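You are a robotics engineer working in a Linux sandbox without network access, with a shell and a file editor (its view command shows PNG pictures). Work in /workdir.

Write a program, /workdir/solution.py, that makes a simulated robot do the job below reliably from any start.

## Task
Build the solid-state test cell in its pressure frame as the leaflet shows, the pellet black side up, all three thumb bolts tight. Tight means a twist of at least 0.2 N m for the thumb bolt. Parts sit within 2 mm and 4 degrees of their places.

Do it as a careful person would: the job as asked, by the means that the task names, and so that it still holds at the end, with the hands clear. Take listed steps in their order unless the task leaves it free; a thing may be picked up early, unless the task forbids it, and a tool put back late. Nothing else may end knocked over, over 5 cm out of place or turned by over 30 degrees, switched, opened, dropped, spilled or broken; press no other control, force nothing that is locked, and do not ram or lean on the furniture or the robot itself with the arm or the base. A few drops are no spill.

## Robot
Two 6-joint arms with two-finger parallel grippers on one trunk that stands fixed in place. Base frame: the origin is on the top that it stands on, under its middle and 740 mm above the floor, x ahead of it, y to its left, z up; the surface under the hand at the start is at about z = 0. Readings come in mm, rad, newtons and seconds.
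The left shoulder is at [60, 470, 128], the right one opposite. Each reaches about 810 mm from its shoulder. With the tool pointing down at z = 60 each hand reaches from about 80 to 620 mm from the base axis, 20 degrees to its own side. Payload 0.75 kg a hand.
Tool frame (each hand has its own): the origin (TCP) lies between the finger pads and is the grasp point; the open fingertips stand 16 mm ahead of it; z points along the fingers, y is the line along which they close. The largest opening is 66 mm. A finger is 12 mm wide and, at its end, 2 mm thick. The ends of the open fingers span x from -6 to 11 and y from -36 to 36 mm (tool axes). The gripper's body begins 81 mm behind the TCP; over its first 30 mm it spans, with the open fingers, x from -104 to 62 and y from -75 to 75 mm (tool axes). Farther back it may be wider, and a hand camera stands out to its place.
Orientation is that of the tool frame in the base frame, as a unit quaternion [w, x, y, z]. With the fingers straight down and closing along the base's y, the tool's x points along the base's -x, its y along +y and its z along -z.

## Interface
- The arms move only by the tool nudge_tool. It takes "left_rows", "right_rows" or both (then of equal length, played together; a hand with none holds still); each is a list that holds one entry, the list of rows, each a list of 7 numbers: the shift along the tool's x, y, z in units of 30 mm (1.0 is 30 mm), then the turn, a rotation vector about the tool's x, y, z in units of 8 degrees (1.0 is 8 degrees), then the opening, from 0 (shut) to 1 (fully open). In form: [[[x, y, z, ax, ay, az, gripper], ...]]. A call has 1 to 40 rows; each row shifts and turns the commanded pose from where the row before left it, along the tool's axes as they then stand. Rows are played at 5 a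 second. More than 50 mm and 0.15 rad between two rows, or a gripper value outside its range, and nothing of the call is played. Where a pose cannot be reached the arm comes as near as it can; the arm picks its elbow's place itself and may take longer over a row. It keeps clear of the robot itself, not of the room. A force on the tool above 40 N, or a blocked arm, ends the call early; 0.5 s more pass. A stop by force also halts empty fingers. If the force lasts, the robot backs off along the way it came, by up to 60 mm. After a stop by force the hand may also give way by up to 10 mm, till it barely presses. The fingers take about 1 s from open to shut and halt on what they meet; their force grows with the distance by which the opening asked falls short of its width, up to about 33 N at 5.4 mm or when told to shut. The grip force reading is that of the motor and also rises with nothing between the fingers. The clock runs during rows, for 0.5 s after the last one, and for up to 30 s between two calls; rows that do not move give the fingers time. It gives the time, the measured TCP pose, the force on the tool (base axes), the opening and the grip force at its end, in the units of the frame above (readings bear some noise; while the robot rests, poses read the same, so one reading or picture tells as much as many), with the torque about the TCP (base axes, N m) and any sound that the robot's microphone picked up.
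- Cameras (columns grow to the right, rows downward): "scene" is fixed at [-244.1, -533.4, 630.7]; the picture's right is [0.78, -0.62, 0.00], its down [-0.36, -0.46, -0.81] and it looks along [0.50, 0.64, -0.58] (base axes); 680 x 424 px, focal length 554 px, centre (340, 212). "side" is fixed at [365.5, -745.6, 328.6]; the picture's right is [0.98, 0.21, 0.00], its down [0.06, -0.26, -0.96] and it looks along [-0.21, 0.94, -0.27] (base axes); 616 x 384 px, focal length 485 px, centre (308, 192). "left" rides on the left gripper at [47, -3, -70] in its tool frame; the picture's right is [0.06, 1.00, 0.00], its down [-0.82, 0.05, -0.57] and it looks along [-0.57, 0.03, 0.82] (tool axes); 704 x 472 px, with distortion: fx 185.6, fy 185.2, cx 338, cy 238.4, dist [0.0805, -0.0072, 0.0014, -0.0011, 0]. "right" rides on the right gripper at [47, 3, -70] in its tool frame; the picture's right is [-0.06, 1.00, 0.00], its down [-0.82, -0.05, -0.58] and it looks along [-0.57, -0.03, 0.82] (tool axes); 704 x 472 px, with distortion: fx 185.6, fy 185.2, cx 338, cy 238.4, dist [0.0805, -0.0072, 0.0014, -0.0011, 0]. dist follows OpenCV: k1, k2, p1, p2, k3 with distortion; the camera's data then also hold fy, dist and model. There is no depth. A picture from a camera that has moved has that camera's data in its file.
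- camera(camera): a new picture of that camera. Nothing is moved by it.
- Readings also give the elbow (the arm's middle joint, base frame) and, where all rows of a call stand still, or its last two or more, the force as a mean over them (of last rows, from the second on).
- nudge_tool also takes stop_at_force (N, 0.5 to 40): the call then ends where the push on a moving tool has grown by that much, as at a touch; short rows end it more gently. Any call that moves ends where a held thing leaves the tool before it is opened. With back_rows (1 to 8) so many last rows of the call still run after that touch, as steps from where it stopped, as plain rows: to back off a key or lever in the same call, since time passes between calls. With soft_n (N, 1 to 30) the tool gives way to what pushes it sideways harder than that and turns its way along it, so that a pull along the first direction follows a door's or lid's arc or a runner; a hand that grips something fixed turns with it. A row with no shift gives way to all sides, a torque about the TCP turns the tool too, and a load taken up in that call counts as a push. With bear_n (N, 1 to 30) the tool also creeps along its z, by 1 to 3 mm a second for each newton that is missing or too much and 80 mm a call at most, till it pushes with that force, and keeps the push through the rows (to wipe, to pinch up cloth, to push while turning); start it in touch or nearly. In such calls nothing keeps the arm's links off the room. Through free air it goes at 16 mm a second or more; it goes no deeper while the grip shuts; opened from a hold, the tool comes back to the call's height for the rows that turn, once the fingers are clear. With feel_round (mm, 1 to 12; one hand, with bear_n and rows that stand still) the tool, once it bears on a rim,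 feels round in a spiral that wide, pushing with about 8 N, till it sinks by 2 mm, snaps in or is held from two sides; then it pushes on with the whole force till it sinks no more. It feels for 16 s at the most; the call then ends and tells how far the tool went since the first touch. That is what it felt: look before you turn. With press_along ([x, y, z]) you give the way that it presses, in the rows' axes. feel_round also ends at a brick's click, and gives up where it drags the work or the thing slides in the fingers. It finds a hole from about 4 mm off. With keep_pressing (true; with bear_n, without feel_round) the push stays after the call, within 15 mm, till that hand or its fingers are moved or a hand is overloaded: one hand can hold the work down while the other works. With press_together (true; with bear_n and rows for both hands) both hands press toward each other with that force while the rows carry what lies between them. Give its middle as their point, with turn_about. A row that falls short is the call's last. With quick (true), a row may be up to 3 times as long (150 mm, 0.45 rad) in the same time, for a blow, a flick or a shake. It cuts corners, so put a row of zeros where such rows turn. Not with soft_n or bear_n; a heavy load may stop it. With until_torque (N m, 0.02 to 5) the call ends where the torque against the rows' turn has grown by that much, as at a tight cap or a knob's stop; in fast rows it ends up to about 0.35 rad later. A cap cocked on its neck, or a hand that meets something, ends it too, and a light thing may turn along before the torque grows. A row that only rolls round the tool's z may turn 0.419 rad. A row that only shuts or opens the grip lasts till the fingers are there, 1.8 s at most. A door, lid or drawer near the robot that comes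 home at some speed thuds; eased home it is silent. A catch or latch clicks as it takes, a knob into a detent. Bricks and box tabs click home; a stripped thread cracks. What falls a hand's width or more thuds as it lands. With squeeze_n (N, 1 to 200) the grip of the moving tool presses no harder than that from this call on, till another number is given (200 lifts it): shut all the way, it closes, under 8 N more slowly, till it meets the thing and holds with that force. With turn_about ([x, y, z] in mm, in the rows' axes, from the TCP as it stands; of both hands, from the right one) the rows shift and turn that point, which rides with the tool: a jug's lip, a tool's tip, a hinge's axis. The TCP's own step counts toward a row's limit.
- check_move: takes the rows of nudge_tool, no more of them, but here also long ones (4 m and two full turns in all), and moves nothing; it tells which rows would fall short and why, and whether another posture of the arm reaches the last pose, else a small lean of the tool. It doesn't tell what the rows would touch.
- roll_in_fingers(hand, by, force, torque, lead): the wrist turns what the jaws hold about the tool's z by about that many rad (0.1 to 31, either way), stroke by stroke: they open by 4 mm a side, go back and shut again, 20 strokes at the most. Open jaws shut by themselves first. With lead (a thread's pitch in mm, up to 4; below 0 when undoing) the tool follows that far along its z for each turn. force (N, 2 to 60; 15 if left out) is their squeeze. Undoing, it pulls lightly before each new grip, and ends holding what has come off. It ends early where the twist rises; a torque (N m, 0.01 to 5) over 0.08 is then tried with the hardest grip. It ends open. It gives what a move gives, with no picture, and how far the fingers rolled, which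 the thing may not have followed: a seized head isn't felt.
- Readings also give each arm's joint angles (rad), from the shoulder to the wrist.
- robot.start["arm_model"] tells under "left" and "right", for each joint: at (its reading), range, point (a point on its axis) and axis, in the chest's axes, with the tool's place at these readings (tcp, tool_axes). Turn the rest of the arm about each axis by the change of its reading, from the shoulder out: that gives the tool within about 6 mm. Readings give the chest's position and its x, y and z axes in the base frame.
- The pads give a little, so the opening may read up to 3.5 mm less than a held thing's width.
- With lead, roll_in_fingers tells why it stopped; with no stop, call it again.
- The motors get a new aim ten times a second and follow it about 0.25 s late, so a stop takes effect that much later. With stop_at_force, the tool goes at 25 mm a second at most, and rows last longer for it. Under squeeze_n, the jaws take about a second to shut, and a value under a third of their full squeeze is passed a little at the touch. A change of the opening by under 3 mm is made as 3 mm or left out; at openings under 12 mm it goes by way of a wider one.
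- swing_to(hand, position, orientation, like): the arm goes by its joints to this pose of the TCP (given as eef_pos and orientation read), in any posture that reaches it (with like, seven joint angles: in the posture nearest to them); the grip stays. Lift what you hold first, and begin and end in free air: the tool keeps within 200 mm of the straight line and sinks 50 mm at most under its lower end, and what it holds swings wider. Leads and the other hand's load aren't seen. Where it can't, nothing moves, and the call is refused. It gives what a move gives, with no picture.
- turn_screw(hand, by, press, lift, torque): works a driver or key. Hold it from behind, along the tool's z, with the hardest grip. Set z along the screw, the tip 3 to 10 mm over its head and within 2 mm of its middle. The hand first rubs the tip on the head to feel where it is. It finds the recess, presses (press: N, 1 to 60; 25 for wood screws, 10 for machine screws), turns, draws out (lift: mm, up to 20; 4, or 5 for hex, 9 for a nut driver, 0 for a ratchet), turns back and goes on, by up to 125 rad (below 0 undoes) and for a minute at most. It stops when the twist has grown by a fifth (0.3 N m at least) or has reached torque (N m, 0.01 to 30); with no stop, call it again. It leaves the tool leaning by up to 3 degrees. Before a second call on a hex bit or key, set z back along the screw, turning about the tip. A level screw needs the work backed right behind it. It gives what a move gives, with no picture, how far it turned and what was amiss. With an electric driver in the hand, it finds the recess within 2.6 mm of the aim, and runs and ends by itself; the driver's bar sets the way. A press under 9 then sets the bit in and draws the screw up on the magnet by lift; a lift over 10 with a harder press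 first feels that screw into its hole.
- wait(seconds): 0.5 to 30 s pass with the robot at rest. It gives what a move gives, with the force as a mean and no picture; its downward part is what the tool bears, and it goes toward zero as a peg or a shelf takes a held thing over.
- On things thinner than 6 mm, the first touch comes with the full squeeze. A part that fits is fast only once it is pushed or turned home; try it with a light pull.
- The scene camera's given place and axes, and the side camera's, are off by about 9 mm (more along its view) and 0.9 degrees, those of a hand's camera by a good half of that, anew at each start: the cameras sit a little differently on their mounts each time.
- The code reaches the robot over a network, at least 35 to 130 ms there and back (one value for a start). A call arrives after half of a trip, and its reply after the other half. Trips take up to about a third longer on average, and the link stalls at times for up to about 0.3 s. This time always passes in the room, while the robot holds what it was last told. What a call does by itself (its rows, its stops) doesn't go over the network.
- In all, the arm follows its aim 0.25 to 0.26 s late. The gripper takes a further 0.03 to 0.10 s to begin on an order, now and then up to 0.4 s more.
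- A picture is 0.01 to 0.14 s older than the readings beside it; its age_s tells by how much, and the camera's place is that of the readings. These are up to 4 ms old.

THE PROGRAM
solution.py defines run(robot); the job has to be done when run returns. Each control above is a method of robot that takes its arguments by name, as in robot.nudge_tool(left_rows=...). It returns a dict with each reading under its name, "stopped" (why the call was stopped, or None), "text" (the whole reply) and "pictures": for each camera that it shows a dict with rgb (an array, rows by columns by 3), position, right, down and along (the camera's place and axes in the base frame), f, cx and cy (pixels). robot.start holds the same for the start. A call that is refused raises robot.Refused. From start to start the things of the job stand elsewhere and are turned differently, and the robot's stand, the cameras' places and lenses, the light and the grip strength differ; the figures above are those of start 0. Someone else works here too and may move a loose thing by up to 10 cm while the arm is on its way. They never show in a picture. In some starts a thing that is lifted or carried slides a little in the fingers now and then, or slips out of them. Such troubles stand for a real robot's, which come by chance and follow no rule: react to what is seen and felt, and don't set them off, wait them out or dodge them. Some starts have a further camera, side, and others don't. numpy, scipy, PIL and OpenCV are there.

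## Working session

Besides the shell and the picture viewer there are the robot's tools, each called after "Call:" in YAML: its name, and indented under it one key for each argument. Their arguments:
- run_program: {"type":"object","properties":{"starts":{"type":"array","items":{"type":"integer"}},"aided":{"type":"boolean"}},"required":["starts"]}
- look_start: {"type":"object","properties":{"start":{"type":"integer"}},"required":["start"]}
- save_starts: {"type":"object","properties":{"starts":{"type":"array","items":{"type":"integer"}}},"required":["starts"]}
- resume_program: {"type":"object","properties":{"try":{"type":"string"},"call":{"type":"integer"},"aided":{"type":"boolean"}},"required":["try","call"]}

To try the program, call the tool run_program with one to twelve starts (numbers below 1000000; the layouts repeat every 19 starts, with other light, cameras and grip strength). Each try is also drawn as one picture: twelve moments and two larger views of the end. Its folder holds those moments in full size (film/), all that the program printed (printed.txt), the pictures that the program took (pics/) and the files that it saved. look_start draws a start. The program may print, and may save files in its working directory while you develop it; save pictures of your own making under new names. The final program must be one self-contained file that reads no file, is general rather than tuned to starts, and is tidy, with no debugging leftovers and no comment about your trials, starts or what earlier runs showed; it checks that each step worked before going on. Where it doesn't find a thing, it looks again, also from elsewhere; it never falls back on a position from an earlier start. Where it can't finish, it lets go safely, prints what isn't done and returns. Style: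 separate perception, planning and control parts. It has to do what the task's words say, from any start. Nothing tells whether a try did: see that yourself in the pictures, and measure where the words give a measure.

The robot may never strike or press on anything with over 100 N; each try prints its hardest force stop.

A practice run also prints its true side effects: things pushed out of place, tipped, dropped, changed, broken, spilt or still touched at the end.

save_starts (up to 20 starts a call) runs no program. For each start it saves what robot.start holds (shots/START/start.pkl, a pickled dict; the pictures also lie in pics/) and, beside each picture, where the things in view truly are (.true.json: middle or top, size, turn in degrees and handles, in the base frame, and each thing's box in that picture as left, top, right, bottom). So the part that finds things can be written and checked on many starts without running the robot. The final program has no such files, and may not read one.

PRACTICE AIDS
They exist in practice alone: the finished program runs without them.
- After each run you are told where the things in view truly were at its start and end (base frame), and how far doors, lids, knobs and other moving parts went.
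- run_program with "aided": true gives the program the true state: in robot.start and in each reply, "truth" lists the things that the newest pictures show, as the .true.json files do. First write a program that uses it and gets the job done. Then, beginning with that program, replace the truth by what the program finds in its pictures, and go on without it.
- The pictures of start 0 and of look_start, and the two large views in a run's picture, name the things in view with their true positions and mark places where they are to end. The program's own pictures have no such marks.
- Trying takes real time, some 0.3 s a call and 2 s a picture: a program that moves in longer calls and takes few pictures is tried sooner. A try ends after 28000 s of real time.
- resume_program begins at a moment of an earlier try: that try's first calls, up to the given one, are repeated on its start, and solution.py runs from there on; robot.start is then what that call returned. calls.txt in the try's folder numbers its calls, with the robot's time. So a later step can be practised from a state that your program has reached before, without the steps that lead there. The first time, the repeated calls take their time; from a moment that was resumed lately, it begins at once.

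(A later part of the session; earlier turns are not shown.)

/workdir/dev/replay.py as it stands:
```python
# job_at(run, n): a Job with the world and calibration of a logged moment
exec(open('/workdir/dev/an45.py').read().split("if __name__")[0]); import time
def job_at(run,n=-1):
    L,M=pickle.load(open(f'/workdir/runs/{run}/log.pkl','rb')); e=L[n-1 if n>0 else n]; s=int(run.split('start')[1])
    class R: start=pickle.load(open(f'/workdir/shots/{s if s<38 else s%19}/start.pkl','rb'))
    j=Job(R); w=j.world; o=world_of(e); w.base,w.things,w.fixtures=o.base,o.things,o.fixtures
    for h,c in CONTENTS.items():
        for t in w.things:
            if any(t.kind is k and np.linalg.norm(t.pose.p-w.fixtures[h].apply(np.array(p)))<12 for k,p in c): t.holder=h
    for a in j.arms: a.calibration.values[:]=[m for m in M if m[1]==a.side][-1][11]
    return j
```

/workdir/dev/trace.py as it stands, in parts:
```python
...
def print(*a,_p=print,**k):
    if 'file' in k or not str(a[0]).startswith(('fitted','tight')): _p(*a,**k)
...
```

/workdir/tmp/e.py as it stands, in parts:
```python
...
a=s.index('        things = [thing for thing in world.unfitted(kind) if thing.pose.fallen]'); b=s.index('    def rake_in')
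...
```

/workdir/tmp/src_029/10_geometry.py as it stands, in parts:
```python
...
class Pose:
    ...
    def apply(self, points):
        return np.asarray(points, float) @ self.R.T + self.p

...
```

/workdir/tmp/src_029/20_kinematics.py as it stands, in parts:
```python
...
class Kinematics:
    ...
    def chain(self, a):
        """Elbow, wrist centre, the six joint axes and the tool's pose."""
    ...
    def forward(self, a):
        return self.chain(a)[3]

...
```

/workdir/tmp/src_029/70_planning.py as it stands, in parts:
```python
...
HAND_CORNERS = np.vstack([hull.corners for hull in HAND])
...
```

```bash
cd /workdir; cat dev/zl.py dev/zh.py dev/zq.py dev/mv.py; python3 dev/zq.py 029_start98 45 356.5 151.5 24 49 50 51 56 57 62 63 ; cp tmp/z.png tmp/z1.png; python3 dev/zh.py 029_start98 60 63 64 65 66 67 68 69
```

```text
# zl.py RUN half kindname n... : loose part's believed outline in the pictures
exec(open('/workdir/dev/an45.py').read().split("if __name__")[0])
run,half,name=sys.argv[1],int(sys.argv[2]),sys.argv[3]; ns=list(map(int,sys.argv[4:])); ims=[]
for p in run_pictures(run,lambda e:e['n'] in ns):
    w=world_of(p.e); th=min([t for t in w.things if name in t.kind.name and t.fitted is None],key=lambda t:np.linalg.norm(t.pose.apply(UP*t.kind.shape.height/2)-p.tool.p))
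    pts,_=visible_outline(p,th.kind.shape,th.pose,[])
    ims.append(zoom(p,th.pose.apply(UP*th.kind.shape.height/2),half,400,'%d %s'%(p.e['n'],p.tag),pts[::2]))
    print(p.e['n'],p.tool.p,np.array(yaw_and_lean(p.tool))/DEG,p.angles)
sheet(ims,min(3,len(ims)),'/workdir/tmp/z.png')
exec(open('/workdir/dev/load.py').read())
# usage: zh.py run half n...  (zoom on the held part's underside, with its outline; plain below)
run,half=sys.argv[1],float(sys.argv[2]); ns=[int(a) for a in sys.argv[3:]]
P=list(run_pictures(run,lambda e:e['n'] in ns)); A=[];B=[]
K={k.name:k for k in vars(Kinds).values() if isinstance(k,Kind)}
for p in P:
    name,hp,hR=p.e['hold']; pose=p.tool@Pose(hp,hR); sh=K[name].shape
    pts,_=visible_outline(p,sh,pose,[]); c=pose.apply(UP*min(sh.height/2,30))
    A.append(zoom(p,c,half,400,'#%d'%p.e['n'],pts)); B.append(zoom(p,c,half,400,'#%d'%p.e['n']))
sheet(A+B,len(P),'/workdir/tmp/z.png')
# zq.py RUN half x y z n... : zoom on a point
exec(open('/workdir/dev/load.py').read())
run,half=sys.argv[1],int(sys.argv[2]); pt=np.array(list(map(float,sys.argv[3:6]))); ns=list(map(int,sys.argv[6:]))
ims=[zoom(p,pt,half,400,'%d %s'%(p.e['n'],p.tag)) for p in run_pictures(run,lambda e:e['n'] in ns)]
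sheet(ims,min(3,len(ims)),'/workdir/tmp/z.png')
exec(open('/workdir/dev/replay.py').read())
run,t0,t1=sys.argv[1],float(sys.argv[2]),float(sys.argv[3])
j=job_at(run); L,M=pickle.load(open(f'/workdir/runs/{run}/log.pkl','rb'))
for m in M:
    if t0<=m[6]<=t1:
        a=[a for a in j.arms if a.side==m[1]][0]; T=a.calibration.tool(m[5])
        print('%.1f'%m[6],m[0],m[1],'pinch',T.apply(PINCH),'tipz %.2f'%T.apply(FINGER_HULL[:2])[:,2].min(),np.array(yaw_and_lean(T))/DEG,'F',np.array(m[10]),'ang',m[5],'aim-ang',(m[3]-m[5])/TICK)Traceback (most recent call last):
  File "/workdir/dev/zh.py", line 7, in <module>
    name,hp,hR=p.e['hold']; pose=p.tool@Pose(hp,hR); sh=K[name].shape
    ^^^^^^^^^^
TypeError: cannot unpack non-iterable NoneType object
```

```bash
cd /workdir; python3 dev/zh.py 029_start98 70 64 65 66 69; python3 dev/mv.py 029_start98 280 316 | cut -c1-130; python3 dev/mv.py 029_start98 427 455 | cut -c1-130
```

```text
280.5 swing left pinch [358.92 150.85  30.84] tipz 26.83 [-46.18   0.1 ] F [ 0.4 -0.1  0.2] ang [-0.83  0.41  1.65  0.04  1.1  -0.
281.7 play left pinch [359.57 150.37  23.07] tipz 19.06 [-46.17   0.21] F [0.2 0.3 1.8] ang [-0.83  0.42  1.65  0.04  1.07 -0.  ] 
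282.5 swing left pinch [359.55 150.45  22.95] tipz 18.93 [-46.16   0.19] F [ 0.  -0.4  0.5] ang [-0.83  0.42  1.65  0.04  1.07 -0.
283.3 swing left pinch [358.97 150.75  21.83] tipz 17.81 [-46.07   0.23] F [ 0.5 -0.6  1.9] ang [-0.83  0.42  1.66  0.04  1.07 -0.
284.2 swing left pinch [358.3  151.42  19.44] tipz 15.43 [-46.03  -0.19] F [-0.8  1.4 -0.3] ang [-0.83  0.43  1.66  0.04  1.07 -0.
285.0 swing left pinch [358.3  150.37  18.95] tipz 14.95 [-46.03  -0.03] F [-1.3  0.9  2.2] ang [-0.83  0.43  1.66  0.03  1.07 -0.
285.8 swing left pinch [358.42 150.49  18.94] tipz 14.94 [-46.1   -0.03] F [-0.3  0.6  5.1] ang [-0.83  0.43  1.66  0.03  1.07 -0.
286.6 swing left pinch [358.41 150.5   18.89] tipz 14.89 [-46.1   -0.03] F [-0.7  0.   6.5] ang [-0.83  0.43  1.66  0.03  1.07 -0.
287.8 play left pinch [358.53 150.31  26.95] tipz 22.95 [-46.11  -0.06] F [-1.   0.1 -1.3] ang [-0.83  0.42  1.65  0.03  1.09 -0. 
288.6 swing left pinch [358.61 150.22  27.15] tipz 23.15 [-46.11  -0.03] F [ 0.2 -0.2 -1.7] ang [-0.83  0.42  1.65  0.03  1.09 -0.
289.6 swing left pinch [359.24 151.08  27.34] tipz 23.34 [-46.23  -0.01] F [ 1.9 -1.6  0.3] ang [-0.83  0.41  1.65  0.04  1.09 -0.
290.4 swing left pinch [358.68 151.31  26.54] tipz 22.54 [-46.17   0.06] F [ 2.2 -2.  -1.5] ang [-0.83  0.41  1.65  0.04  1.09 -0.
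292.8 swing left pinch [358.19 151.28  27.57] tipz 23.54 [-46.16   0.39] F [ 1.1 -0.8 -0.4] ang [-0.83  0.41  1.66  0.04  1.08 -0.
294.0 play left pinch [358.62 151.73  27.59] tipz 23.56 [-46.23   0.38] F [ 1.7 -1.3  0.5] ang [-0.83  0.41  1.66  0.04  1.08 -0. 
294.8 swing left pinch [357.89 151.21  27.65] tipz 23.63 [-46.09   0.23] F [-1.9  2.3  0.1] ang [-0.83  0.41  1.66  0.04  1.08 -0.
295.6 swing left pinch [358.77 150.89  26.95] tipz 22.94 [-46.14  -0.08] F [-2.1  2.2  0.7] ang [-0.83  0.42  1.65  0.04  1.09 -0.
297.9 swing left pinch [358.17 151.44  27.25] tipz 23.22 [-46.21  -0.31] F [-0.2  0.6 -0.3] ang [-0.83  0.41  1.65  0.04  1.1  -0.
299.1 play left pinch [359.4  149.8   27.11] tipz 23.09 [-46.14   0.24] F [ 1.2 -1.1 -0.3] ang [-0.83  0.41  1.65  0.04  1.09 -0. 
299.9 swing left pinch [358.73 151.2   26.33] tipz 22.33 [-46.23  -0.  ] F [ 2.9 -1.9 -1.4] ang [-0.83  0.41  1.65  0.04  1.09 -0.
300.7 swing left pinch [357.78 151.91  26.61] tipz 22.59 [-46.2  -0.3] F [ 0.2 -1.3 -1.8] ang [-0.83  0.41  1.65  0.04  1.09 -0.  
301.6 swing left pinch [358.33 151.3   27.21] tipz 23.21 [-46.21  -0.01] F [ 1.8 -1.7 -1.8] ang [-0.83  0.41  1.65  0.04  1.09 -0.
303.8 swing left pinch [359.78 151.08  29.12] tipz 25.09 [-46.28   0.42] F [-0.1  0.5 -0.4] ang [-0.83  0.41  1.65  0.04  1.09 -0.
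305.0 play left pinch [360.82 149.57  29.14] tipz 25.07 [-46.22   0.92] F [ 1.7 -2.7  0.3] ang [-0.83  0.41  1.65  0.04  1.08 -0. 
305.8 swing left pinch [358.95 151.73  27.9 ] tipz 23.90 [-46.21   0.08] F [-0.4  1.7 -0.4] ang [-0.83  0.41  1.65  0.04  1.09 -0.
306.6 swing left pinch [358.79 151.83  27.12] tipz 23.12 [-46.22  -0.03] F [-1.2  0.4  0.2] ang [-0.83  0.41  1.65  0.04  1.09 -0.
308.9 swing left pinch [357.95 151.61  26.82] tipz 22.81 [-46.15  -0.18] F [0.5 0.4 1. ] ang [-0.83  0.41  1.65  0.04  1.09 -0.  ]
310.1 play left pinch [358.37 151.96  26.88] tipz 22.86 [-46.24  -0.17] F [-0.5 -0.5 -0.4] ang [-0.83  0.41  1.65  0.04  1.09 -0. 
312.3 swing left pinch [358.35 151.92  27.3 ] tipz 23.29 [-46.24  -0.12] F [0.1 1.3 0.1] ang [-0.83  0.41  1.65  0.04  1.09 -0.  ]
313.5 play left pinch [357.99 151.57  27.31] tipz 23.30 [-46.15  -0.12] F [-0.1 -0.3 -0.5] ang [-0.83  0.41  1.65  0.04  1.09 -0. 
315.7 swing left pinch [357.87 151.28  27.41] tipz 23.40 [-46.09  -0.1 ] F [ 1.  -0.7 -1.5] ang [-0.83  0.41  1.65  0.04  1.09 -0.
427.8 swing left pinch [356.43 153.57  19.21] tipz 15.18 [-15.71  -0.41] F [-0.5  0.4  4.9] ang [-0.83  0.42  1.67  0.03  1.07 -0.
429.0 play left pinch [357.26 154.27  27.52] tipz 23.49 [-15.92  -0.26] F [ 0.1 -0.8 -2.2] ang [-0.83  0.41  1.66  0.04  1.09 -0.5
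429.8 swing left pinch [357.53 153.98  27.76] tipz 23.75 [-15.92  -0.22] F [-0.8  0.  -2. ] ang [-0.83  0.41  1.66  0.04  1.09 -0.
430.6 swing left pinch [357.46 153.47  27.82] tipz 23.80 [-15.83  -0.23] F [ 0.2 -0.4  0.5] ang [-0.83  0.41  1.66  0.04  1.09 -0.
431.4 swing left pinch [357.42 153.45  27.86] tipz 23.84 [-15.83  -0.23] F [ 0.   0.3 -0.2] ang [-0.83  0.41  1.66  0.04  1.09 -0.
432.2 swing left pinch [356.96 153.02  27.87] tipz 23.85 [-15.71  -0.33] F [ 0.4 -0.6  0.1] ang [-0.83  0.41  1.66  0.03  1.09 -0.
433.0 swing left pinch [356.95 152.97  27.89] tipz 23.86 [-15.72  -0.33] F [0.1 0.9 0. ] ang [-0.83  0.41  1.66  0.03  1.09 -0.53]
434.0 swing left pinch [357.02 152.96  27.95] tipz 23.93 [-15.71  -0.31] F [-0.9 -0.1 -0.6] ang [-0.83  0.41  1.66  0.03  1.09 -0.
434.8 swing left pinch [356.95 153.04  28.05] tipz 24.02 [-15.71  -0.34] F [-0.7  1.8 -0.3] ang [-0.83  0.41  1.66  0.03  1.09 -0.
435.6 swing left pinch [357.86 152.01  28.05] tipz 24.05 [-15.71  -0.01] F [ 0.5 -1.1 -0.4] ang [-0.83  0.41  1.66  0.03  1.09 -0.
436.4 swing left pinch [357.46 151.65  28.06] tipz 24.05 [-15.75  -0.09] F [-0.1 -0.8  0.4] ang [-0.83  0.41  1.66  0.03  1.09 -0.
437.2 swing left pinch [357.93 152.06  28.1 ] tipz 24.10 [-15.82  -0.01] F [-0.4 -0.6 -1.1] ang [-0.83  0.41  1.66  0.03  1.09 -0.
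438.1 swing left pinch [357.93 152.06  28.1 ] tipz 24.10 [-15.82  -0.01] F [ 0.2  0.  -0.8] ang [-0.83  0.41  1.66  0.03  1.09 -0.
438.9 swing left pinch [358.   152.05  28.17] tipz 24.17 [-15.82   0.01] F [-0.9 -0.3 -0.1] ang [-0.83  0.41  1.66  0.03  1.09 -0.
439.7 swing left pinch [357.99 152.    28.19] tipz 24.19 [-15.82   0.01] F [-0.4 -0.1 -0.2] ang [-0.83  0.41  1.66  0.03  1.09 -0.
440.5 swing left pinch [356.99 152.93  25.74] tipz 21.74 [-15.83  -0.03] F [ 1.5 -1.8  0.6] ang [-0.83  0.41  1.67  0.03  1.08 -0.
441.3 swing left pinch [357.22 152.56  26.63] tipz 22.63 [-15.84  -0.04] F [-2.   0.5 -0.6] ang [-0.83  0.41  1.66  0.03  1.08 -0.
443.6 swing left pinch [358.43 151.28  27.66] tipz 23.63 [-15.84   0.28] F [ 0.  -0.5 -0.1] ang [-0.83  0.41  1.66  0.03  1.08 -0.
444.9 play left pinch [357.86 150.97  27.9 ] tipz 23.89 [-15.76   0.19] F [0.1 0.3 0.1] ang [-0.83  0.41  1.66  0.03  1.08 -0.53] 
445.7 swing left pinch [358.15 151.15  27.97] tipz 23.96 [-15.78   0.23] F [-0.8  0.5  0.4] ang [-0.83  0.41  1.66  0.03  1.08 -0.
446.5 swing left pinch [357.3  152.46  26.87] tipz 22.86 [-15.84  -0.14] F [-0.4  1.7 -0.9] ang [-0.83  0.41  1.66  0.03  1.09 -0.
448.6 swing left pinch [357.03 151.45  26.99] tipz 22.98 [-15.7   -0.15] F [ 0.4 -0.1 -0.5] ang [-0.83  0.41  1.66  0.03  1.08 -0.
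449.9 play left pinch [357.51 151.91  27.02] tipz 23.02 [-15.77  -0.07] F [-0.8  1.7  0.2] ang [-0.83  0.41  1.66  0.03  1.08 -0.5
451.9 play left pinch [357.16 151.44  27.12] tipz 23.11 [-15.69  -0.13] F [-0.9  0.2  0.7] ang [-0.83  0.41  1.66  0.03  1.08 -0.5
453.8 play left pinch [357.65 150.4   61.94] tipz 57.93 [-15.76  -0.12] F [ 0.2  0.  -1.2] ang [-0.83  0.36  1.61  0.03  1.18 -0.5
454.6 swing left pinch [357.45 150.42  62.26] tipz 58.24 [-15.69  -0.2 ] F [ 0.9 -0.3 -1.8] ang [-0.83  0.36  1.61  0.03  1.18 -0.
```

View /workdir/tmp/z1.png

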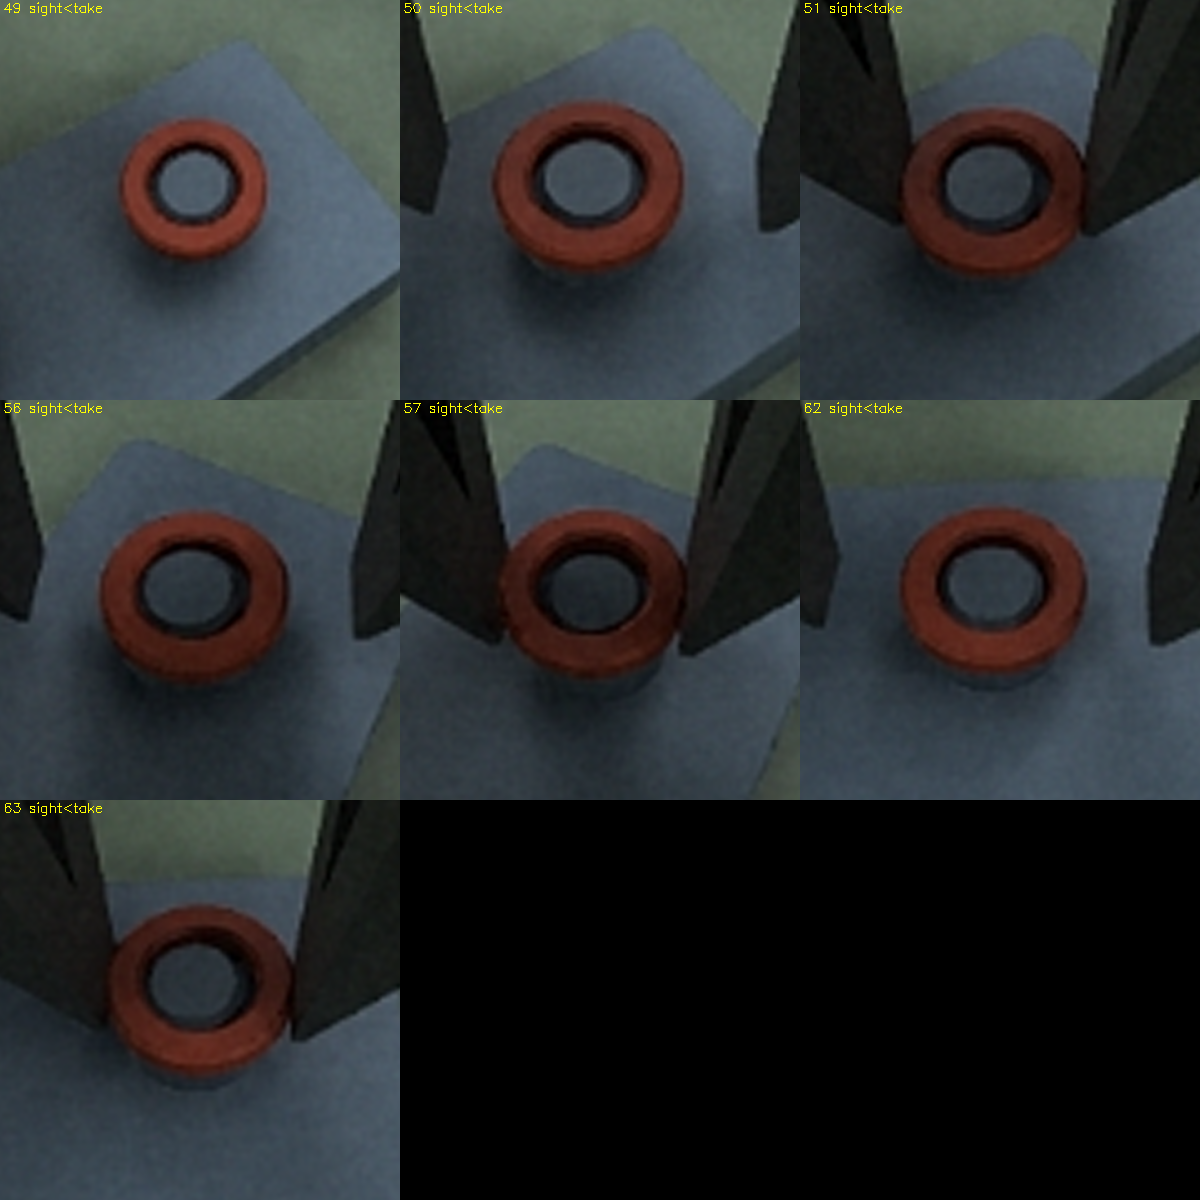

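View /workdir/tmp/z.png

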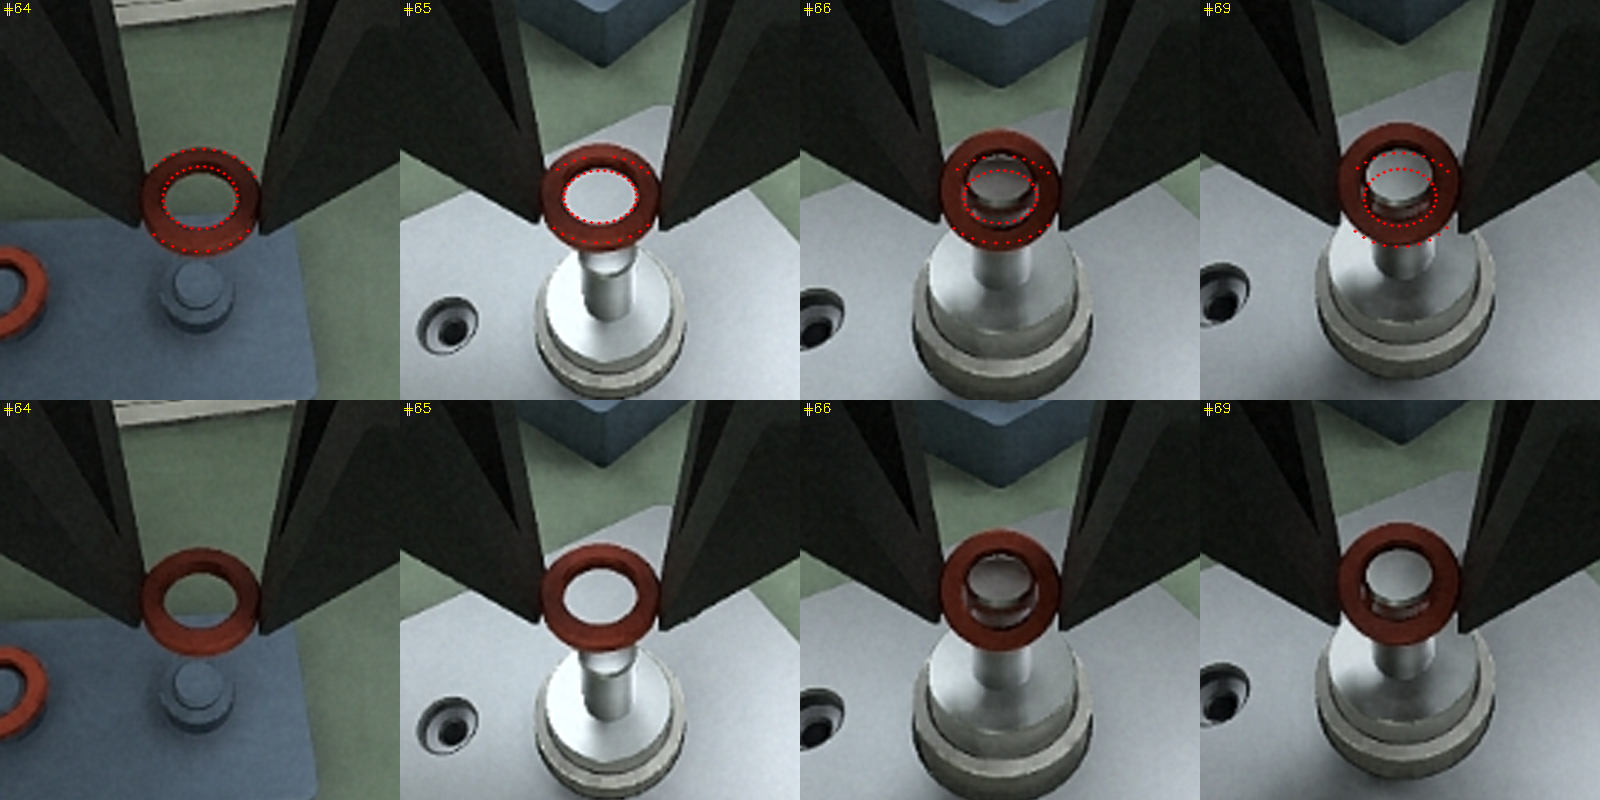

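```bash
cd /workdir; grep -n -m1 -A42 "TAKE lower seal" runs/029_start104/notes.txt | cut -c1-250; echo; grep -m1 -A14 "TAKE pressure plate" runs/029_start125/notes.txt | cut -c1-250; grep -n "out of reach" -B1 runs/029_start125/calls.txt | head -8 | cut -c1-500
```

```text
78: 499 TAKE lower seal ring right 4 [248.51, 71.18, 22.0] 0
79- 504   loose #67 [0.2, -0.31, -0.08] 1.0 65 [-0.4, 0.93, 0.57]
80- 515   floor -1.04 9.0
81- 517   loose #68 [0.93, 2.72, 0.08] 0.91 65 
82- 524   loose #69 [-0.33, 0.28, 0.13] 0.82 52 
83- 527   held #70 [-0.04, -0.21, 0.04] [-0.11, 0.07, 0.01] 0.57 52 z 63.8
84- 527   hold [3.48, 0.02, 16.08] 21.8 2.7
85- 533   held #71 [0.18, 0.02, -0.08] [-0.0, -0.13, 0.0] 0.62 52 z 81.87
86- 533   base #71 [-0.27, -0.68, 0.29, 0.04]
87- 533   fitted steel piston [-0.14, 0.22, 27.24] 0.21 0.86 53
88- 561 STOP stopped (right hand): the held thing left the tool; the commanded pose is now the measured one
89- 561 RECOVER the right arm was stopped: stopped (right hand): the held thing left the tool; the commanded pose is now the measured one
90- 586   base #74 [0.19, 0.15, 0.19, 0.02]
91- 586   fitted steel piston [-0.27, 0.45, 27.23] 0.01 0.65 107
92- 586   fitted lower seal ring [-0.54, 2.7, 39.3] 0.07 0.42 34
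93- 586   base #74 [0.24, -0.16, 0.35, -0.01]
94- 586   fitted steel piston [0.63, 0.69, 27.37] 0.05 0.76 102
95- 586   fitted lower seal ring [-0.66, 1.83, 39.47] 0.08 0.4 33
96- 586   base #74 [-0.92, 0.56, 0.1, -0.04]
97- 586   fitted steel piston [0.48, 0.84, 27.12] 0.08 0.57 95
98- 586   fitted lower seal ring [-4.61, -0.43, 39.04] 0.07 0.27 39
99- 586 SEAT lower seal ring False
100- 605   search 98 14.0 0.02 [224.94, -49.6, 0.0]
101- 605   search 11 4 0.0 [47.99, -5.09, 0.0]
102- 605   search 11 4 0.01 [181.0, -74.18, 21.0]
103- 691   search 98 14.0 0.98 [285.69, 130.44, 0.0]
104- 691   search 11 4 0.41 [621.31, -627.43, 0.0]
105- 691   search 11 4 0.01 [177.8, -150.62, 21.0]
106- 691   search 11 4 0.0 [255.4, -358.12, 27.0]
107- 691   search 11 4 0.0 [321.97, 188.8, 14.0]
108- 776   search 98 14.0 0.97 [285.67, 130.31, 0.0]
109- 776   search 11 4 0.49 [620.73, -626.07, 0.0]
110- 776   search 11 4 0.01 [110.74, -107.37, 21.0]
111- 776   search 11 4 0.0 [251.29, -343.62, 27.0]
112- 776   search 11 4 0.0 [247.63, 71.41, 14.0]
113- 776 RECOVER the lower seal ring can't be found
114- 801 TAKE lower seal ring right 4 [249.31, 73.88, 22.0] 0
115- 807   loose #110 [-1.74, -3.32, -0.01] 0.34 65 [-0.13, -0.02, -0.32]
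116- 807 RECOVER the lower seal ring is not where it was
117- 833   search 98 14.0 0.98 [286.41, 130.35, 0.0]
118- 833   search 11 4 0.0 [293.89, -30.06, 0.0]
119- 833   search 11 4 0.01 [180.98, -70.44, 21.0]
120- 833   search 11 4 0.0 [248.65, 73.94, 14.0]

 924 TAKE pressure plate right 54 [-33.44, -313.12, 0.0] 0
 933 RECOVER the right arm was stopped: out of reach
 939 TAKE pressure plate right 54 [-33.44, -313.12, 0.0] 0
 943 RECOVER the right arm was stopped: out of reach
 948 TAKE pressure plate right 54 [-33.44, -313.12, 0.0] 0
 951 RECOVER the right arm was stopped: out of reach
 957 TAKE pressure plate right 54 [-33.44, -313.12, 0.0] 0
 964 RECOVER the right arm was stopped: out of reach
 969 TAKE pressure plate right 54 [-33.44, -313.12, 0.0] 0
 976 RECOVER the right arm was stopped: out of reach
 982 TAKE pressure plate right 54 [-33.44, -313.12, 0.0] 0
 990   loose #120 [1.95, -0.4, -0.81] 0.8 151 [0.01, -0.11, -0.53]
 993 RECOVER the right arm was stopped: out of reach
 999 TAKE pressure plate right 54 [-31.48, -313.52, 0.0] 0
1010 RECOVER the right arm was stopped: out of reach
```

```bash
cd /workdir; python3 dev/mv.py 029_start104 533 565 | cut -c1-100; python3 dev/zq.py 029_start104 50 154 -109 62 71 72 73 74 75 76; head -c 600 runs/029_start125/calls.txt; echo; awk '$0 ~ /reach/' runs/029_start125/calls.txt | head -3 | cut -c1-400; python3 dev/mv.py 029_start125 924 995 | cut -c1-190
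```

```text
533.1 play right pinch [ 157.09 -111.83   87.72] tipz 83.41 [135.78   4.08] F [0.5 1.1 0.6] ang [ 1.
533.8 swing right pinch [ 157.27 -111.88   85.63] tipz 81.33 [135.76   3.97] F [ 0.5 -0.2  0.9] ang 
535.8 play right pinch [ 157.04 -112.13   73.27] tipz 68.96 [135.6    4.04] F [0.2 0.9 1.9] ang [ 1.
536.6 swing right pinch [ 157.04 -111.98   71.4 ] tipz 67.10 [135.6    3.96] F [-0.7 -0.2 -0.3] ang 
537.4 swing right pinch [ 155.05 -111.67   70.27] tipz 65.99 [136.08   3.74] F [-1.7 -1.8  0.1] ang 
538.1 swing right pinch [ 155.22 -110.32   71.22] tipz 66.92 [136.01   3.92] F [-0.1 -0.5 -1.8] ang 
539.0 swing right pinch [ 155.02 -110.37   69.96] tipz 65.65 [135.96   4.04] F [0.1 2.5 0.1] ang [ 1
539.8 swing right pinch [ 155.01 -110.39   68.98] tipz 64.68 [135.95   4.  ] F [ 0.3 -1.7  0. ] ang 
540.5 swing right pinch [ 155.04 -110.44   68.74] tipz 64.44 [135.95   3.99] F [-0.1 -1.5  0.6] ang 
541.3 swing right pinch [ 155.98 -110.53   68.57] tipz 64.28 [136.08   3.8 ] F [ 1.5 -0.4  1. ] ang 
542.1 swing right pinch [ 155.99 -110.55   68.11] tipz 63.83 [136.07   3.77] F [0.9 0.1 0.9] ang [ 1
542.9 swing right pinch [ 155.93 -110.73   67.9 ] tipz 63.62 [136.08   3.74] F [-0.2  0.2  1. ] ang 
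543.6 swing right pinch [ 155.96 -110.98   66.96] tipz 62.67 [136.05   3.77] F [0.6 0.3 1.7] ang [ 1
544.4 swing right pinch [ 155.88 -111.11   66.54] tipz 62.25 [136.05   3.79] F [0.5 0.5 0.8] ang [ 1
545.2 swing right pinch [ 155.83 -111.1    65.43] tipz 61.14 [136.05   3.77] F [1.1 0.2 1.9] ang [ 1
546.0 swing right pinch [ 155.85 -110.91   64.85] tipz 60.56 [136.05   3.77] F [-0.4  0.5  1.9] ang 
546.7 swing right pinch [ 155.85 -110.97   64.78] tipz 60.50 [136.05   3.77] F [-0.1 -0.3  2. ] ang 
547.5 swing right pinch [ 155.82 -110.99   64.45] tipz 60.16 [136.04   3.79] F [0.1 0.1 3.1] ang [ 1
548.3 swing right pinch [ 155.91 -110.9    62.99] tipz 58.70 [136.03   3.73] F [-0.4  0.8  3.5] ang 
549.1 swing right pinch [ 155.26 -110.9    62.89] tipz 58.60 [136.     3.81] F [-0.2 -0.5  2.8] ang 
549.9 swing right pinch [ 155.05 -110.61   61.9 ] tipz 57.61 [135.89   3.89] F [ 0.  -1.3  3.3] ang 
550.6 swing right pinch [ 155.06 -110.4    61.78] tipz 57.48 [135.89   3.93] F [0.1 1.2 3. ] ang [ 1
551.4 swing right pinch [ 154.98 -110.66   61.61] tipz 57.31 [135.95   3.92] F [0.3 0.3 3.6] ang [ 1
552.2 swing right pinch [ 155.   -110.47   60.58] tipz 56.28 [135.94   3.9 ] F [-0.2 -0.3  3. ] ang 
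552.9 swing right pinch [ 155.37 -109.85   59.75] tipz 55.44 [135.9    4.02] F [-0.3  0.2  3.1] ang 
553.7 swing right pinch [ 155.4  -109.73   59.63] tipz 55.32 [135.9    4.04] F [-0.7  0.3  2.8] ang 
554.5 swing right pinch [ 155.39 -109.79   59.56] tipz 55.25 [135.9    4.03] F [0.2 0.9 3.5] ang [ 1
555.3 swing right pinch [ 155.34 -109.99   58.94] tipz 54.64 [135.9    3.98] F [-0.1 -0.7  2.2] ang 
556.0 swing right pinch [ 155.29 -110.19   58.85] tipz 54.55 [135.9    3.95] F [-1.2  0.7  1.9] ang 
556.8 swing right pinch [ 155.2  -110.54   58.65] tipz 54.35 [135.9    3.93] F [0.4 0.1 2.7] ang [ 1
557.6 swing right pinch [ 155.29 -110.17   58.15] tipz 53.85 [135.89   3.96] F [0.1 1.1 4. ] ang [ 1
558.4 swing right pinch [ 155.29 -110.25   58.03] tipz 53.73 [135.89   3.95] F [-0.3  0.6  3.1] ang 
559.1 swing right pinch [ 155.13 -110.68   57.62] tipz 53.32 [135.89   3.92] F [-0.2  1.4  3.4] ang 
559.9 swing right pinch [ 155.06 -111.23   55.69] tipz 51.39 [135.87   3.91] F [0.4 1.1 2.7] ang [ 1
561.9 swing left pinch [285.09 516.34 259.  ] tipz 254.96 [11.39  0.44] F [0.6 0.  0. ] ang [ 0.19 -
562.7 swing right pinch [ 155.07 -112.16   52.88] tipz 48.61 [135.89   3.62] F [-0.1 -0.6 -0.3] ang 
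563.9 play right pinch [ 155.5  -111.52   52.89] tipz 48.61 [135.95   3.63] F [ 2.   0.9 -0.4] ang [
1 1.4 s nudge_tool
2 1.5 s camera
3 3.1 s nudge_tool
4 3.2 s camera
5 5.0 s nudge_tool
6 5.1 s camera
7 6.7 s nudge_tool
8 6.8 s camera
9 9.7 s nudge_tool
10 10.5 s swing_to
11 14.2 s nudge_tool
12 15.1 s swing_to
13 15.2 s camera
14 17.4 s nudge_tool
15 18.2 s swing_to
16 18.4 s camera
17 20.2 s nudge_tool
18 21.0 s swing_to
19 21.1 s camera
20 26.0 s nudge_tool
21 26.8 s swing_to
22 26.9 s camera
23 29.2 s nudge_tool
24 30.0 s swing_to
25 30.1 s camera
26 32.4 s nudge_tool
27 33.2 s swing_to
28 33.3 s camera
29 40.2 s nudge_tool
30 41.0 s swing_to
31 41.2 s camera
32 43.2 s nudge_tool
33 44.
924.3 play right pinch [ 188.22 -117.09  128.08] tipz 124.05 [91.    0.36] F [ 0.1  0.8 -0.7] ang [ 1.24  0.11  1.75 -0.06  1.31 -0.28] aim-ang [  1.06 -14.75 -10.13   0.34  -0.56  -0.45]
934.6 swing left pinch [280.96 515.07 258.84] tipz 254.83 [11.65  0.09] F [-0.6  0.2 -1.1] ang [ 0.21 -0.42  1.84 -0.04  1.73 -0.  ] aim-ang [-0.18 -4.03 -6.95 -0.44 -2.14 -0.15]
935.5 swing right pinch [ -33.96 -315.     69.55] tipz 63.56 [-158.8    53.88] F [ 0.6  0.2 -0.2] ang [ 1.29 -0.06  2.54  0.65  1.43 -2.54] aim-ang [ 1.6  -5.79 -2.25  1.63  1.77  1.12]
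936.5 play right pinch [ -33.99 -315.06   69.55] tipz 63.56 [-158.79   53.89] F [-0.4  1.1 -1.3] ang [ 1.29 -0.06  2.54  0.65  1.43 -2.54] aim-ang [ 1.54 -5.81 -2.33  1.62  1.73  1.12]
938.3 play right pinch [ -34.62 -315.18  103.46] tipz 97.46 [-158.63   53.91] F [-0.1  0.5 -1.4] ang [ 1.3  -0.17  2.49  0.65  1.55 -2.45] aim-ang [  0.34 -10.68  -9.32   0.55   4.04   7.08]
939.1 swing right pinch [ -34.47 -314.66  103.69] tipz 97.70 [-158.65   53.86] F [ 0.2 -0.7 -1.7] ang [ 1.3  -0.17  2.49  0.65  1.55 -2.45] aim-ang [  0.28 -10.65  -8.15   0.57   3.92   6.43
943.8 swing left pinch [281.42 515.08 259.31] tipz 255.30 [11.63  0.14] F [-0.8 -0.6 -0.4] ang [ 0.21 -0.42  1.84 -0.04  1.73 -0.  ] aim-ang [-0.15 -4.07 -6.91 -0.41 -1.44 -0.15]
944.6 swing right pinch [ -33.57 -314.91   63.05] tipz 57.06 [-158.85   53.76] F [0.6 0.7 0.2] ang [ 1.29 -0.03  2.54  0.65  1.41 -2.56] aim-ang [ 1.55 -5.76 -2.18  1.51  2.17 -0.18]
945.7 play right pinch [ -33.58 -314.96   63.04] tipz 57.05 [-158.84   53.77] F [-0.2  0.1  0.1] ang [ 1.29 -0.03  2.54  0.65  1.41 -2.56] aim-ang [ 1.53 -5.77 -2.25  1.54  2.14 -0.18]
947.5 play right pinch [ -34.17 -314.26   97.13] tipz 91.13 [-158.91   53.46] F [ 0.2 -0.8 -2.1] ang [ 1.3  -0.15  2.5   0.65  1.53 -2.46] aim-ang [ 0.38 -7.15 -9.58 -0.68  6.93  6.23]
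948.3 swing right pinch [ -33.92 -314.27   98.02] tipz 92.03 [-158.81   53.39] F [-0.3 -0.5 -1.5] ang [ 1.3  -0.16  2.5   0.64  1.53 -2.46] aim-ang [ 0.31 -5.37 -8.18  0.47  4.65  4.93]
952.7 swing left pinch [281.28 515.04 259.62] tipz 255.61 [11.63  0.1 ] F [-0.7 -0.6  0. ] ang [ 0.21 -0.42  1.84 -0.04  1.73 -0.  ] aim-ang [-0.16 -4.04 -6.94 -0.42 -1.49 -0.15]
953.5 swing right pinch [ -34.21 -315.94   71.81] tipz 65.82 [-158.66   53.75] F [-0.5  0.1 -0.3] ang [ 1.29 -0.07  2.54  0.65  1.44 -2.54] aim-ang [ 1.56 -5.6  -2.37  1.63  0.87 -0.18]
954.5 play right pinch [ -34.32 -316.31   71.71] tipz 65.72 [-158.68   53.79] F [ 0.7  0.7 -0.2] ang [ 1.29 -0.07  2.54  0.65  1.44 -2.54] aim-ang [ 1.71 -5.5  -3.22  1.5   0.98 -0.18]
956.3 play right pinch [ -34.8  -315.9   105.55] tipz 99.56 [-158.34   53.89] F [-0.9  0.8 -0.8] ang [ 1.3  -0.18  2.49  0.64  1.56 -2.45] aim-ang [  0.09 -13.07  -7.69   0.78   3.45   9.6 ]
957.1 swing right pinch [ -34.73 -315.68  105.65] tipz 99.66 [-158.33   53.86] F [ 0.3  1.1 -1. ] ang [ 1.3  -0.18  2.49  0.64  1.56 -2.45] aim-ang [  0.06 -13.08  -7.17   0.85   3.38   9.6 
965.1 swing left pinch [281.14 514.99 260.03] tipz 256.03 [11.63  0.05] F [-1.9 -1.5 -1.1] ang [ 0.21 -0.42  1.84 -0.04  1.74 -0.  ] aim-ang [-0.15 -3.99 -6.89 -0.41 -2.8  -0.15]
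966.0 swing right pinch [ -34.31 -315.12   72.14] tipz 66.15 [-158.97   53.75] F [-0.2  0.4 -0.4] ang [ 1.3  -0.07  2.53  0.65  1.44 -2.53] aim-ang [ 1.65 -5.69 -2.55  0.59  1.56 -0.18]
967.0 play right pinch [ -34.31 -315.12   72.14] tipz 66.15 [-158.97   53.75] F [-0.5  1.  -0.7] ang [ 1.3  -0.07  2.53  0.65  1.44 -2.53] aim-ang [ 1.65 -5.69 -2.55  0.59  1.56 -0.18]
968.8 play right pinch [ -34.74 -314.77  106.17] tipz 100.18 [-158.71   53.82] F [-0.3 -0.3 -1.3] ang [ 1.3  -0.18  2.49  0.65  1.56 -2.44] aim-ang [  0.4  -11.97  -7.93   0.83   3.29   8.24
969.6 swing right pinch [ -34.74 -314.74  106.43] tipz 100.44 [-158.71   53.75] F [-0.5  0.5 -1.5] ang [ 1.3  -0.18  2.49  0.65  1.56 -2.44] aim-ang [  0.39 -10.65  -7.93   0.82   3.25   8.2
977.6 swing left pinch [281.68 514.94 260.84] tipz 256.83 [11.61  0.07] F [-0.3  0.  -0.4] ang [ 0.21 -0.42  1.83 -0.04  1.74 -0.  ] aim-ang [-0.14 -4.04 -6.85 -0.4  -2.75 -0.15]
978.4 swing right pinch [ -34.04 -314.95   68.7 ] tipz 62.71 [-158.89   53.77] F [-0.6  0.6 -0.1] ang [ 1.3  -0.05  2.54  0.65  1.43 -2.54] aim-ang [ 1.53 -5.63 -2.37  1.6   2.06 -0.18]
979.4 play right pinch [ -34.15 -315.33   68.61] tipz 62.61 [-158.92   53.8 ] F [ 1.1  0.4 -0.1] ang [ 1.29 -0.05  2.54  0.65  1.43 -2.54] aim-ang [ 1.69 -5.52 -3.22  1.48  2.17 -0.18]
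981.3 play right pinch [ -34.5  -314.86  102.83] tipz 96.84 [-158.58   53.84] F [-0.6  0.  -2.1] ang [ 1.3  -0.16  2.49  0.64  1.55 -2.45] aim-ang [ -0.06 -12.32  -6.84   1.28   2.64   7.83]
982.1 swing right pinch [ -34.47 -314.79  102.86] tipz 96.86 [-158.59   53.84] F [ 0.2  0.7 -1.4] ang [ 1.3  -0.16  2.49  0.64  1.55 -2.45] aim-ang [ -0.   -12.28  -6.73   1.28   2.63   7.83
989.6 play right pinch [ -33.52 -314.56   57.89] tipz 51.89 [-158.76   53.75] F [0.2 0.1 1.4] ang [ 1.3  -0.01  2.54  0.66  1.39 -2.57] aim-ang [ 1.18 -0.04  3.05  7.4  -0.29 -5.44]
990.5 play right pinch [ -33.51 -314.55   57.41] tipz 51.42 [-158.79   53.75] F [0.  1.2 1.2] ang [ 1.3  -0.01  2.54  0.66  1.39 -2.57] aim-ang [ 1.07 -1.25  2.91  7.34  0.77 -5.44]
990.5 swing right pinch [ -33.51 -314.55   57.41] tipz 51.42 [-158.79   53.75] F [0.  1.2 1.2] ang [ 1.3  -0.01  2.54  0.66  1.39 -2.57] aim-ang [ 1.07 -1.25  2.91  7.34  0.77 -5.44]
992.1 play right pinch [ -34.04 -315.21   57.4 ] tipz 51.41 [-158.86   53.9 ] F [0.8 0.  0.1] ang [ 1.3  -0.01  2.55  0.66  1.39 -2.57] aim-ang [ 1.11 -1.17  1.1   5.97  0.75 -4.79]
994.6 swing left pinch [282.03 514.81 261.69] tipz 257.67 [11.53  0.18] F [-1.3 -0.4 -1.4] ang [ 0.21 -0.42  1.83 -0.04  1.74 -0.  ] aim-ang [-0.12 -3.97 -7.02 -0.39 -1.61 -0.15]
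```

View /workdir/tmp/z.png

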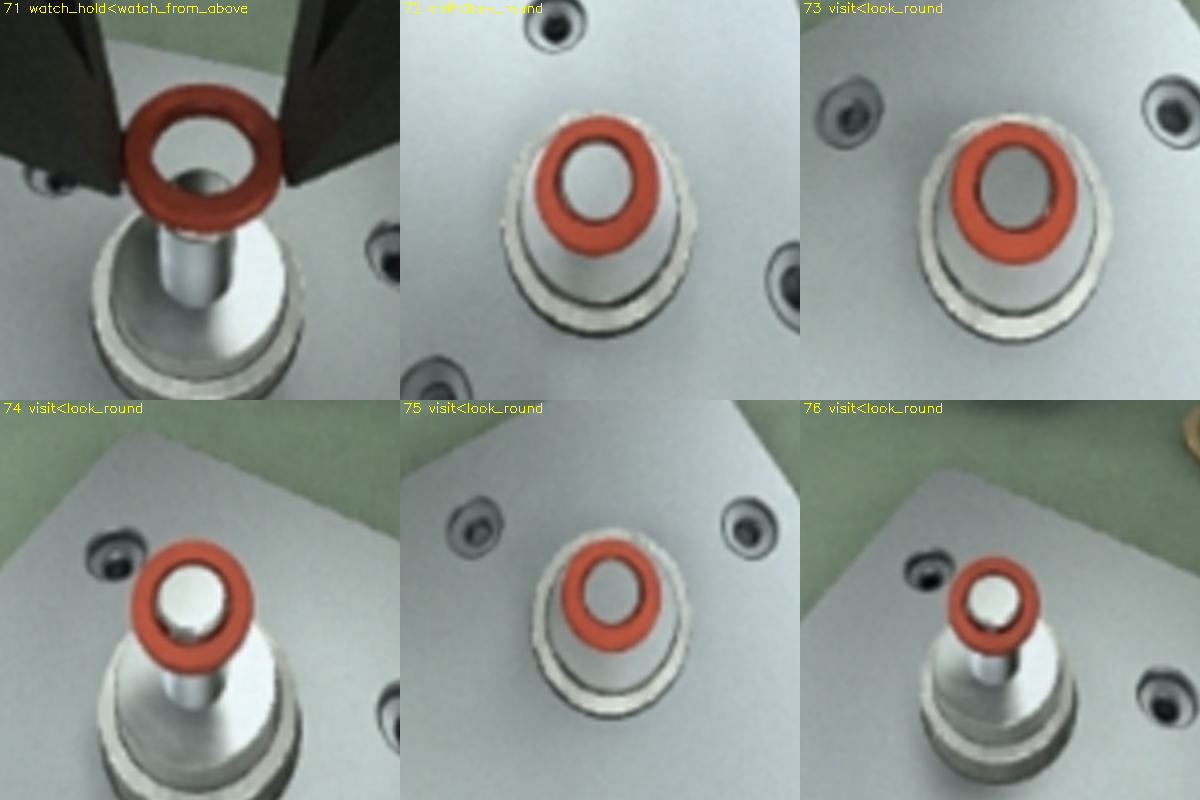

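```bash
cd /workdir; cat > tmp/k1.py <<'EOF'
exec(open('/workdir/dev/replay.py').read())
j=job_at('029_start125'); a=j.arms[1]; k=a.kinematics
print(k.low,k.high,k.shoulder,k.upper,k.fore)
L,M=pickle.load(open('/workdir/runs/029_start125/log.pkl','rb'))
for m in M:
    if 934<m[6]<1000 and m[1]=='right' and m[0]=='swing':
        T=k.forward(m[5]); e,w,_,_=k.chain(m[5]); C=T.apply(HAND_CORNERS); d=np.hypot(*(C[:,:2]-k.shoulder[:2]).T); i=np.argsort(d)[:3]
        print(m[6],m[5],'wrist',w-k.shoulder,'elbow',e-k.shoulder,[(q,round(d[q]),round(C[q,2])) for q in i])
print(max(m[5][2] for m in M))
import glob
for f in sorted(glob.glob('/workdir/runs/02[89]*/log.pkl')):
    L,M=pickle.load(open(f,'rb')); m=max(M,key=lambda m:m[5][2]); print(f.split('/')[3],m[5],end=' | ')
EOF
python3 tmp/k1.py
```

```text
[-1.12 -1.82  0.34 -3.05 -1.83 -3.05] [1.33 1.22 3.11 3.05 2.2  3.05] [  59.9 -470.   128. ] [ 59.53  -0.   300.05] 300.03749765654294
935.5 [ 1.29 -0.06  2.54  0.65  1.43 -2.54] wrist [ 62.22 218.31  66.17] elbow [ 11.69  41.03 302.91] [(np.int64(3), 102, 148), (np.int64(7), 109, 103), (np.int64(2), 110, 165)]
939.1 [ 1.3  -0.17  2.49  0.65  1.55 -2.45] wrist [ 61.83 218.69 100.37] elbow [  2.33   8.24 305.78] [(np.int64(3), 102, 182), (np.int64(7), 110, 137), (np.int64(2), 110, 198)]
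944.6 [ 1.29 -0.03  2.54  0.65  1.41 -2.56] wrist [ 62.25 218.5   60.01] elbow [ 13.59  47.71 301.85] [(np.int64(3), 102, 142), (np.int64(7), 109, 97), (np.int64(2), 110, 159)]
948.3 [ 1.3  -0.16  2.5   0.64  1.53 -2.46] wrist [ 61.65 218.05  96.07] elbow [  3.24  11.46 305.67] [(np.int64(3), 102, 176), (np.int64(7), 110, 132), (np.int64(2), 110, 193)]
953.5 [ 1.29 -0.07  2.54  0.65  1.44 -2.54] wrist [ 61.58 217.58  68.83] elbow [ 10.63  37.57 303.4 ] [(np.int64(3), 101, 151), (np.int64(7), 108, 106), (np.int64(2), 109, 167)]
957.1 [ 1.3  -0.18  2.49  0.64  1.56 -2.45] wrist [ 61.31 218.39 102.31] elbow [  1.72   6.14 305.83] [(np.int64(3), 102, 184), (np.int64(7), 109, 139), (np.int64(2), 110, 200)]
966.0 [ 1.3  -0.07  2.53  0.65  1.44 -2.53] wrist [ 61.66 217.98  69.14] elbow [ 10.63  37.58 303.39] [(np.int64(3), 102, 151), (np.int64(7), 109, 106), (np.int64(2), 110, 168)]
969.6 [ 1.3  -0.18  2.49  0.65  1.56 -2.44] wrist [ 61.36 218.49 103.43] elbow [  1.48   5.27 305.85] [(np.int64(3), 102, 185), (np.int64(7), 110, 140), (np.int64(2), 110, 201)]
978.4 [ 1.3  -0.05  2.54  0.65  1.43 -2.54] wrist [ 61.8  218.47  65.66] elbow [ 11.78  41.63 302.82] [(np.int64(3), 102, 148), (np.int64(7), 109, 103), (np.int64(2), 110, 164)]
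982.1 [ 1.3  -0.16  2.49  0.64  1.55 -2.45] wrist [ 61.5  219.25  99.58] elbow [  2.62   9.35 305.74] [(np.int64(3), 103, 181), (np.int64(7), 110, 137), (np.int64(2), 111, 198)]
990.5 [ 1.3  -0.01  2.54  0.66  1.39 -2.57] wrist [ 62.03 219.38  54.41] elbow [ 15.38  54.39 300.63] [(np.int64(3), 102, 137), (np.int64(7), 110, 92), (np.int64(2), 111, 153)]
995.4 [ 1.3   0.05  2.56  0.67  1.33 -2.63] wrist [ 61.75 218.24  37.73] elbow [ 20.43  72.2  296.55] [(np.int64(3), 101, 120), (np.int64(7), 109, 75), (np.int64(2), 109, 136)]
999.2 [ 1.3  -0.08  2.53  0.65  1.45 -2.52] wrist [ 61.32 218.33  73.35] elbow [  9.41  33.49 303.91] [(np.int64(3), 102, 154), (np.int64(7), 109, 110), (np.int64(2), 110, 171)]
2.7997700682099795
028_start105 [ 0.67 -0.38  2.66  0.09  0.87 -0.06] | 028_start106 [-0.62  0.16  2.8  -1.53  1.14  2.95] | 028_start107 [-0.73  0.06  2.72 -1.48  0.99  2.66] | 028_start110 [-0.85 -0.33  2.65 -0.04  0.89 -0.1 ] | 028_start112 [ 0.63  0.14  2.63  1.07  1.16 -2.75] | 028_start78 [-1.06 -0.2   2.56  0.02  0.78  0.04] | 028_start79 [ 1.11 -1.34  2.7   0.2   1.2  -0.36] | 028_start82 [-0.84 -0.39  2.69  0.1   0.86 -0.5 ] | 028_start84 [-0.98 -0.2   2.61 -0.73  0.92  2.16] | 028_start90 [ 0.86 -0.07  2.66  1.05  0.92 -2.44] | 028_start92 [-0.99 -0.16  2.46 -0.    0.88  0.  ] | 028_start94 [ 0.86  0.    2.33 -0.05  0.85  0.12] | 029_start101 [-0.79 -0.34  2.65  0.05  0.91 -0.42] | 029_start103 [-1.3  -0.17  2.57 -0.64  1.    2.28] | 029_start104 [ 0.72  0.1   2.79  1.47  1.   -2.77] | 029_start111 [-0.99 -0.16  2.46 -0.    0.88  0.  ] | 029_start124 [ 0.68 -0.38  2.66  0.08  0.86 -0.57] | 029_start125 [-0.61  0.15  2.8  -1.51  1.15  2.92] | 029_start126 [-0.75  0.14  2.73 -1.56  0.97  2.77] | 029_start129 [ 0.63 -0.6   2.66  0.14  0.59 -0.32] | 029_start131 [ 0.62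  0.13  2.63  1.06  1.16 -2.75] | 029_start95 [-0.85 -0.22  2.57  0.03  0.79  0.02] | 029_start98 [-0.81 -0.2   2.5   0.04  0.85  0.02] | 029_start99 [ 0.76 -0.02  2.79  1.45  0.92 -2.72] | 
```

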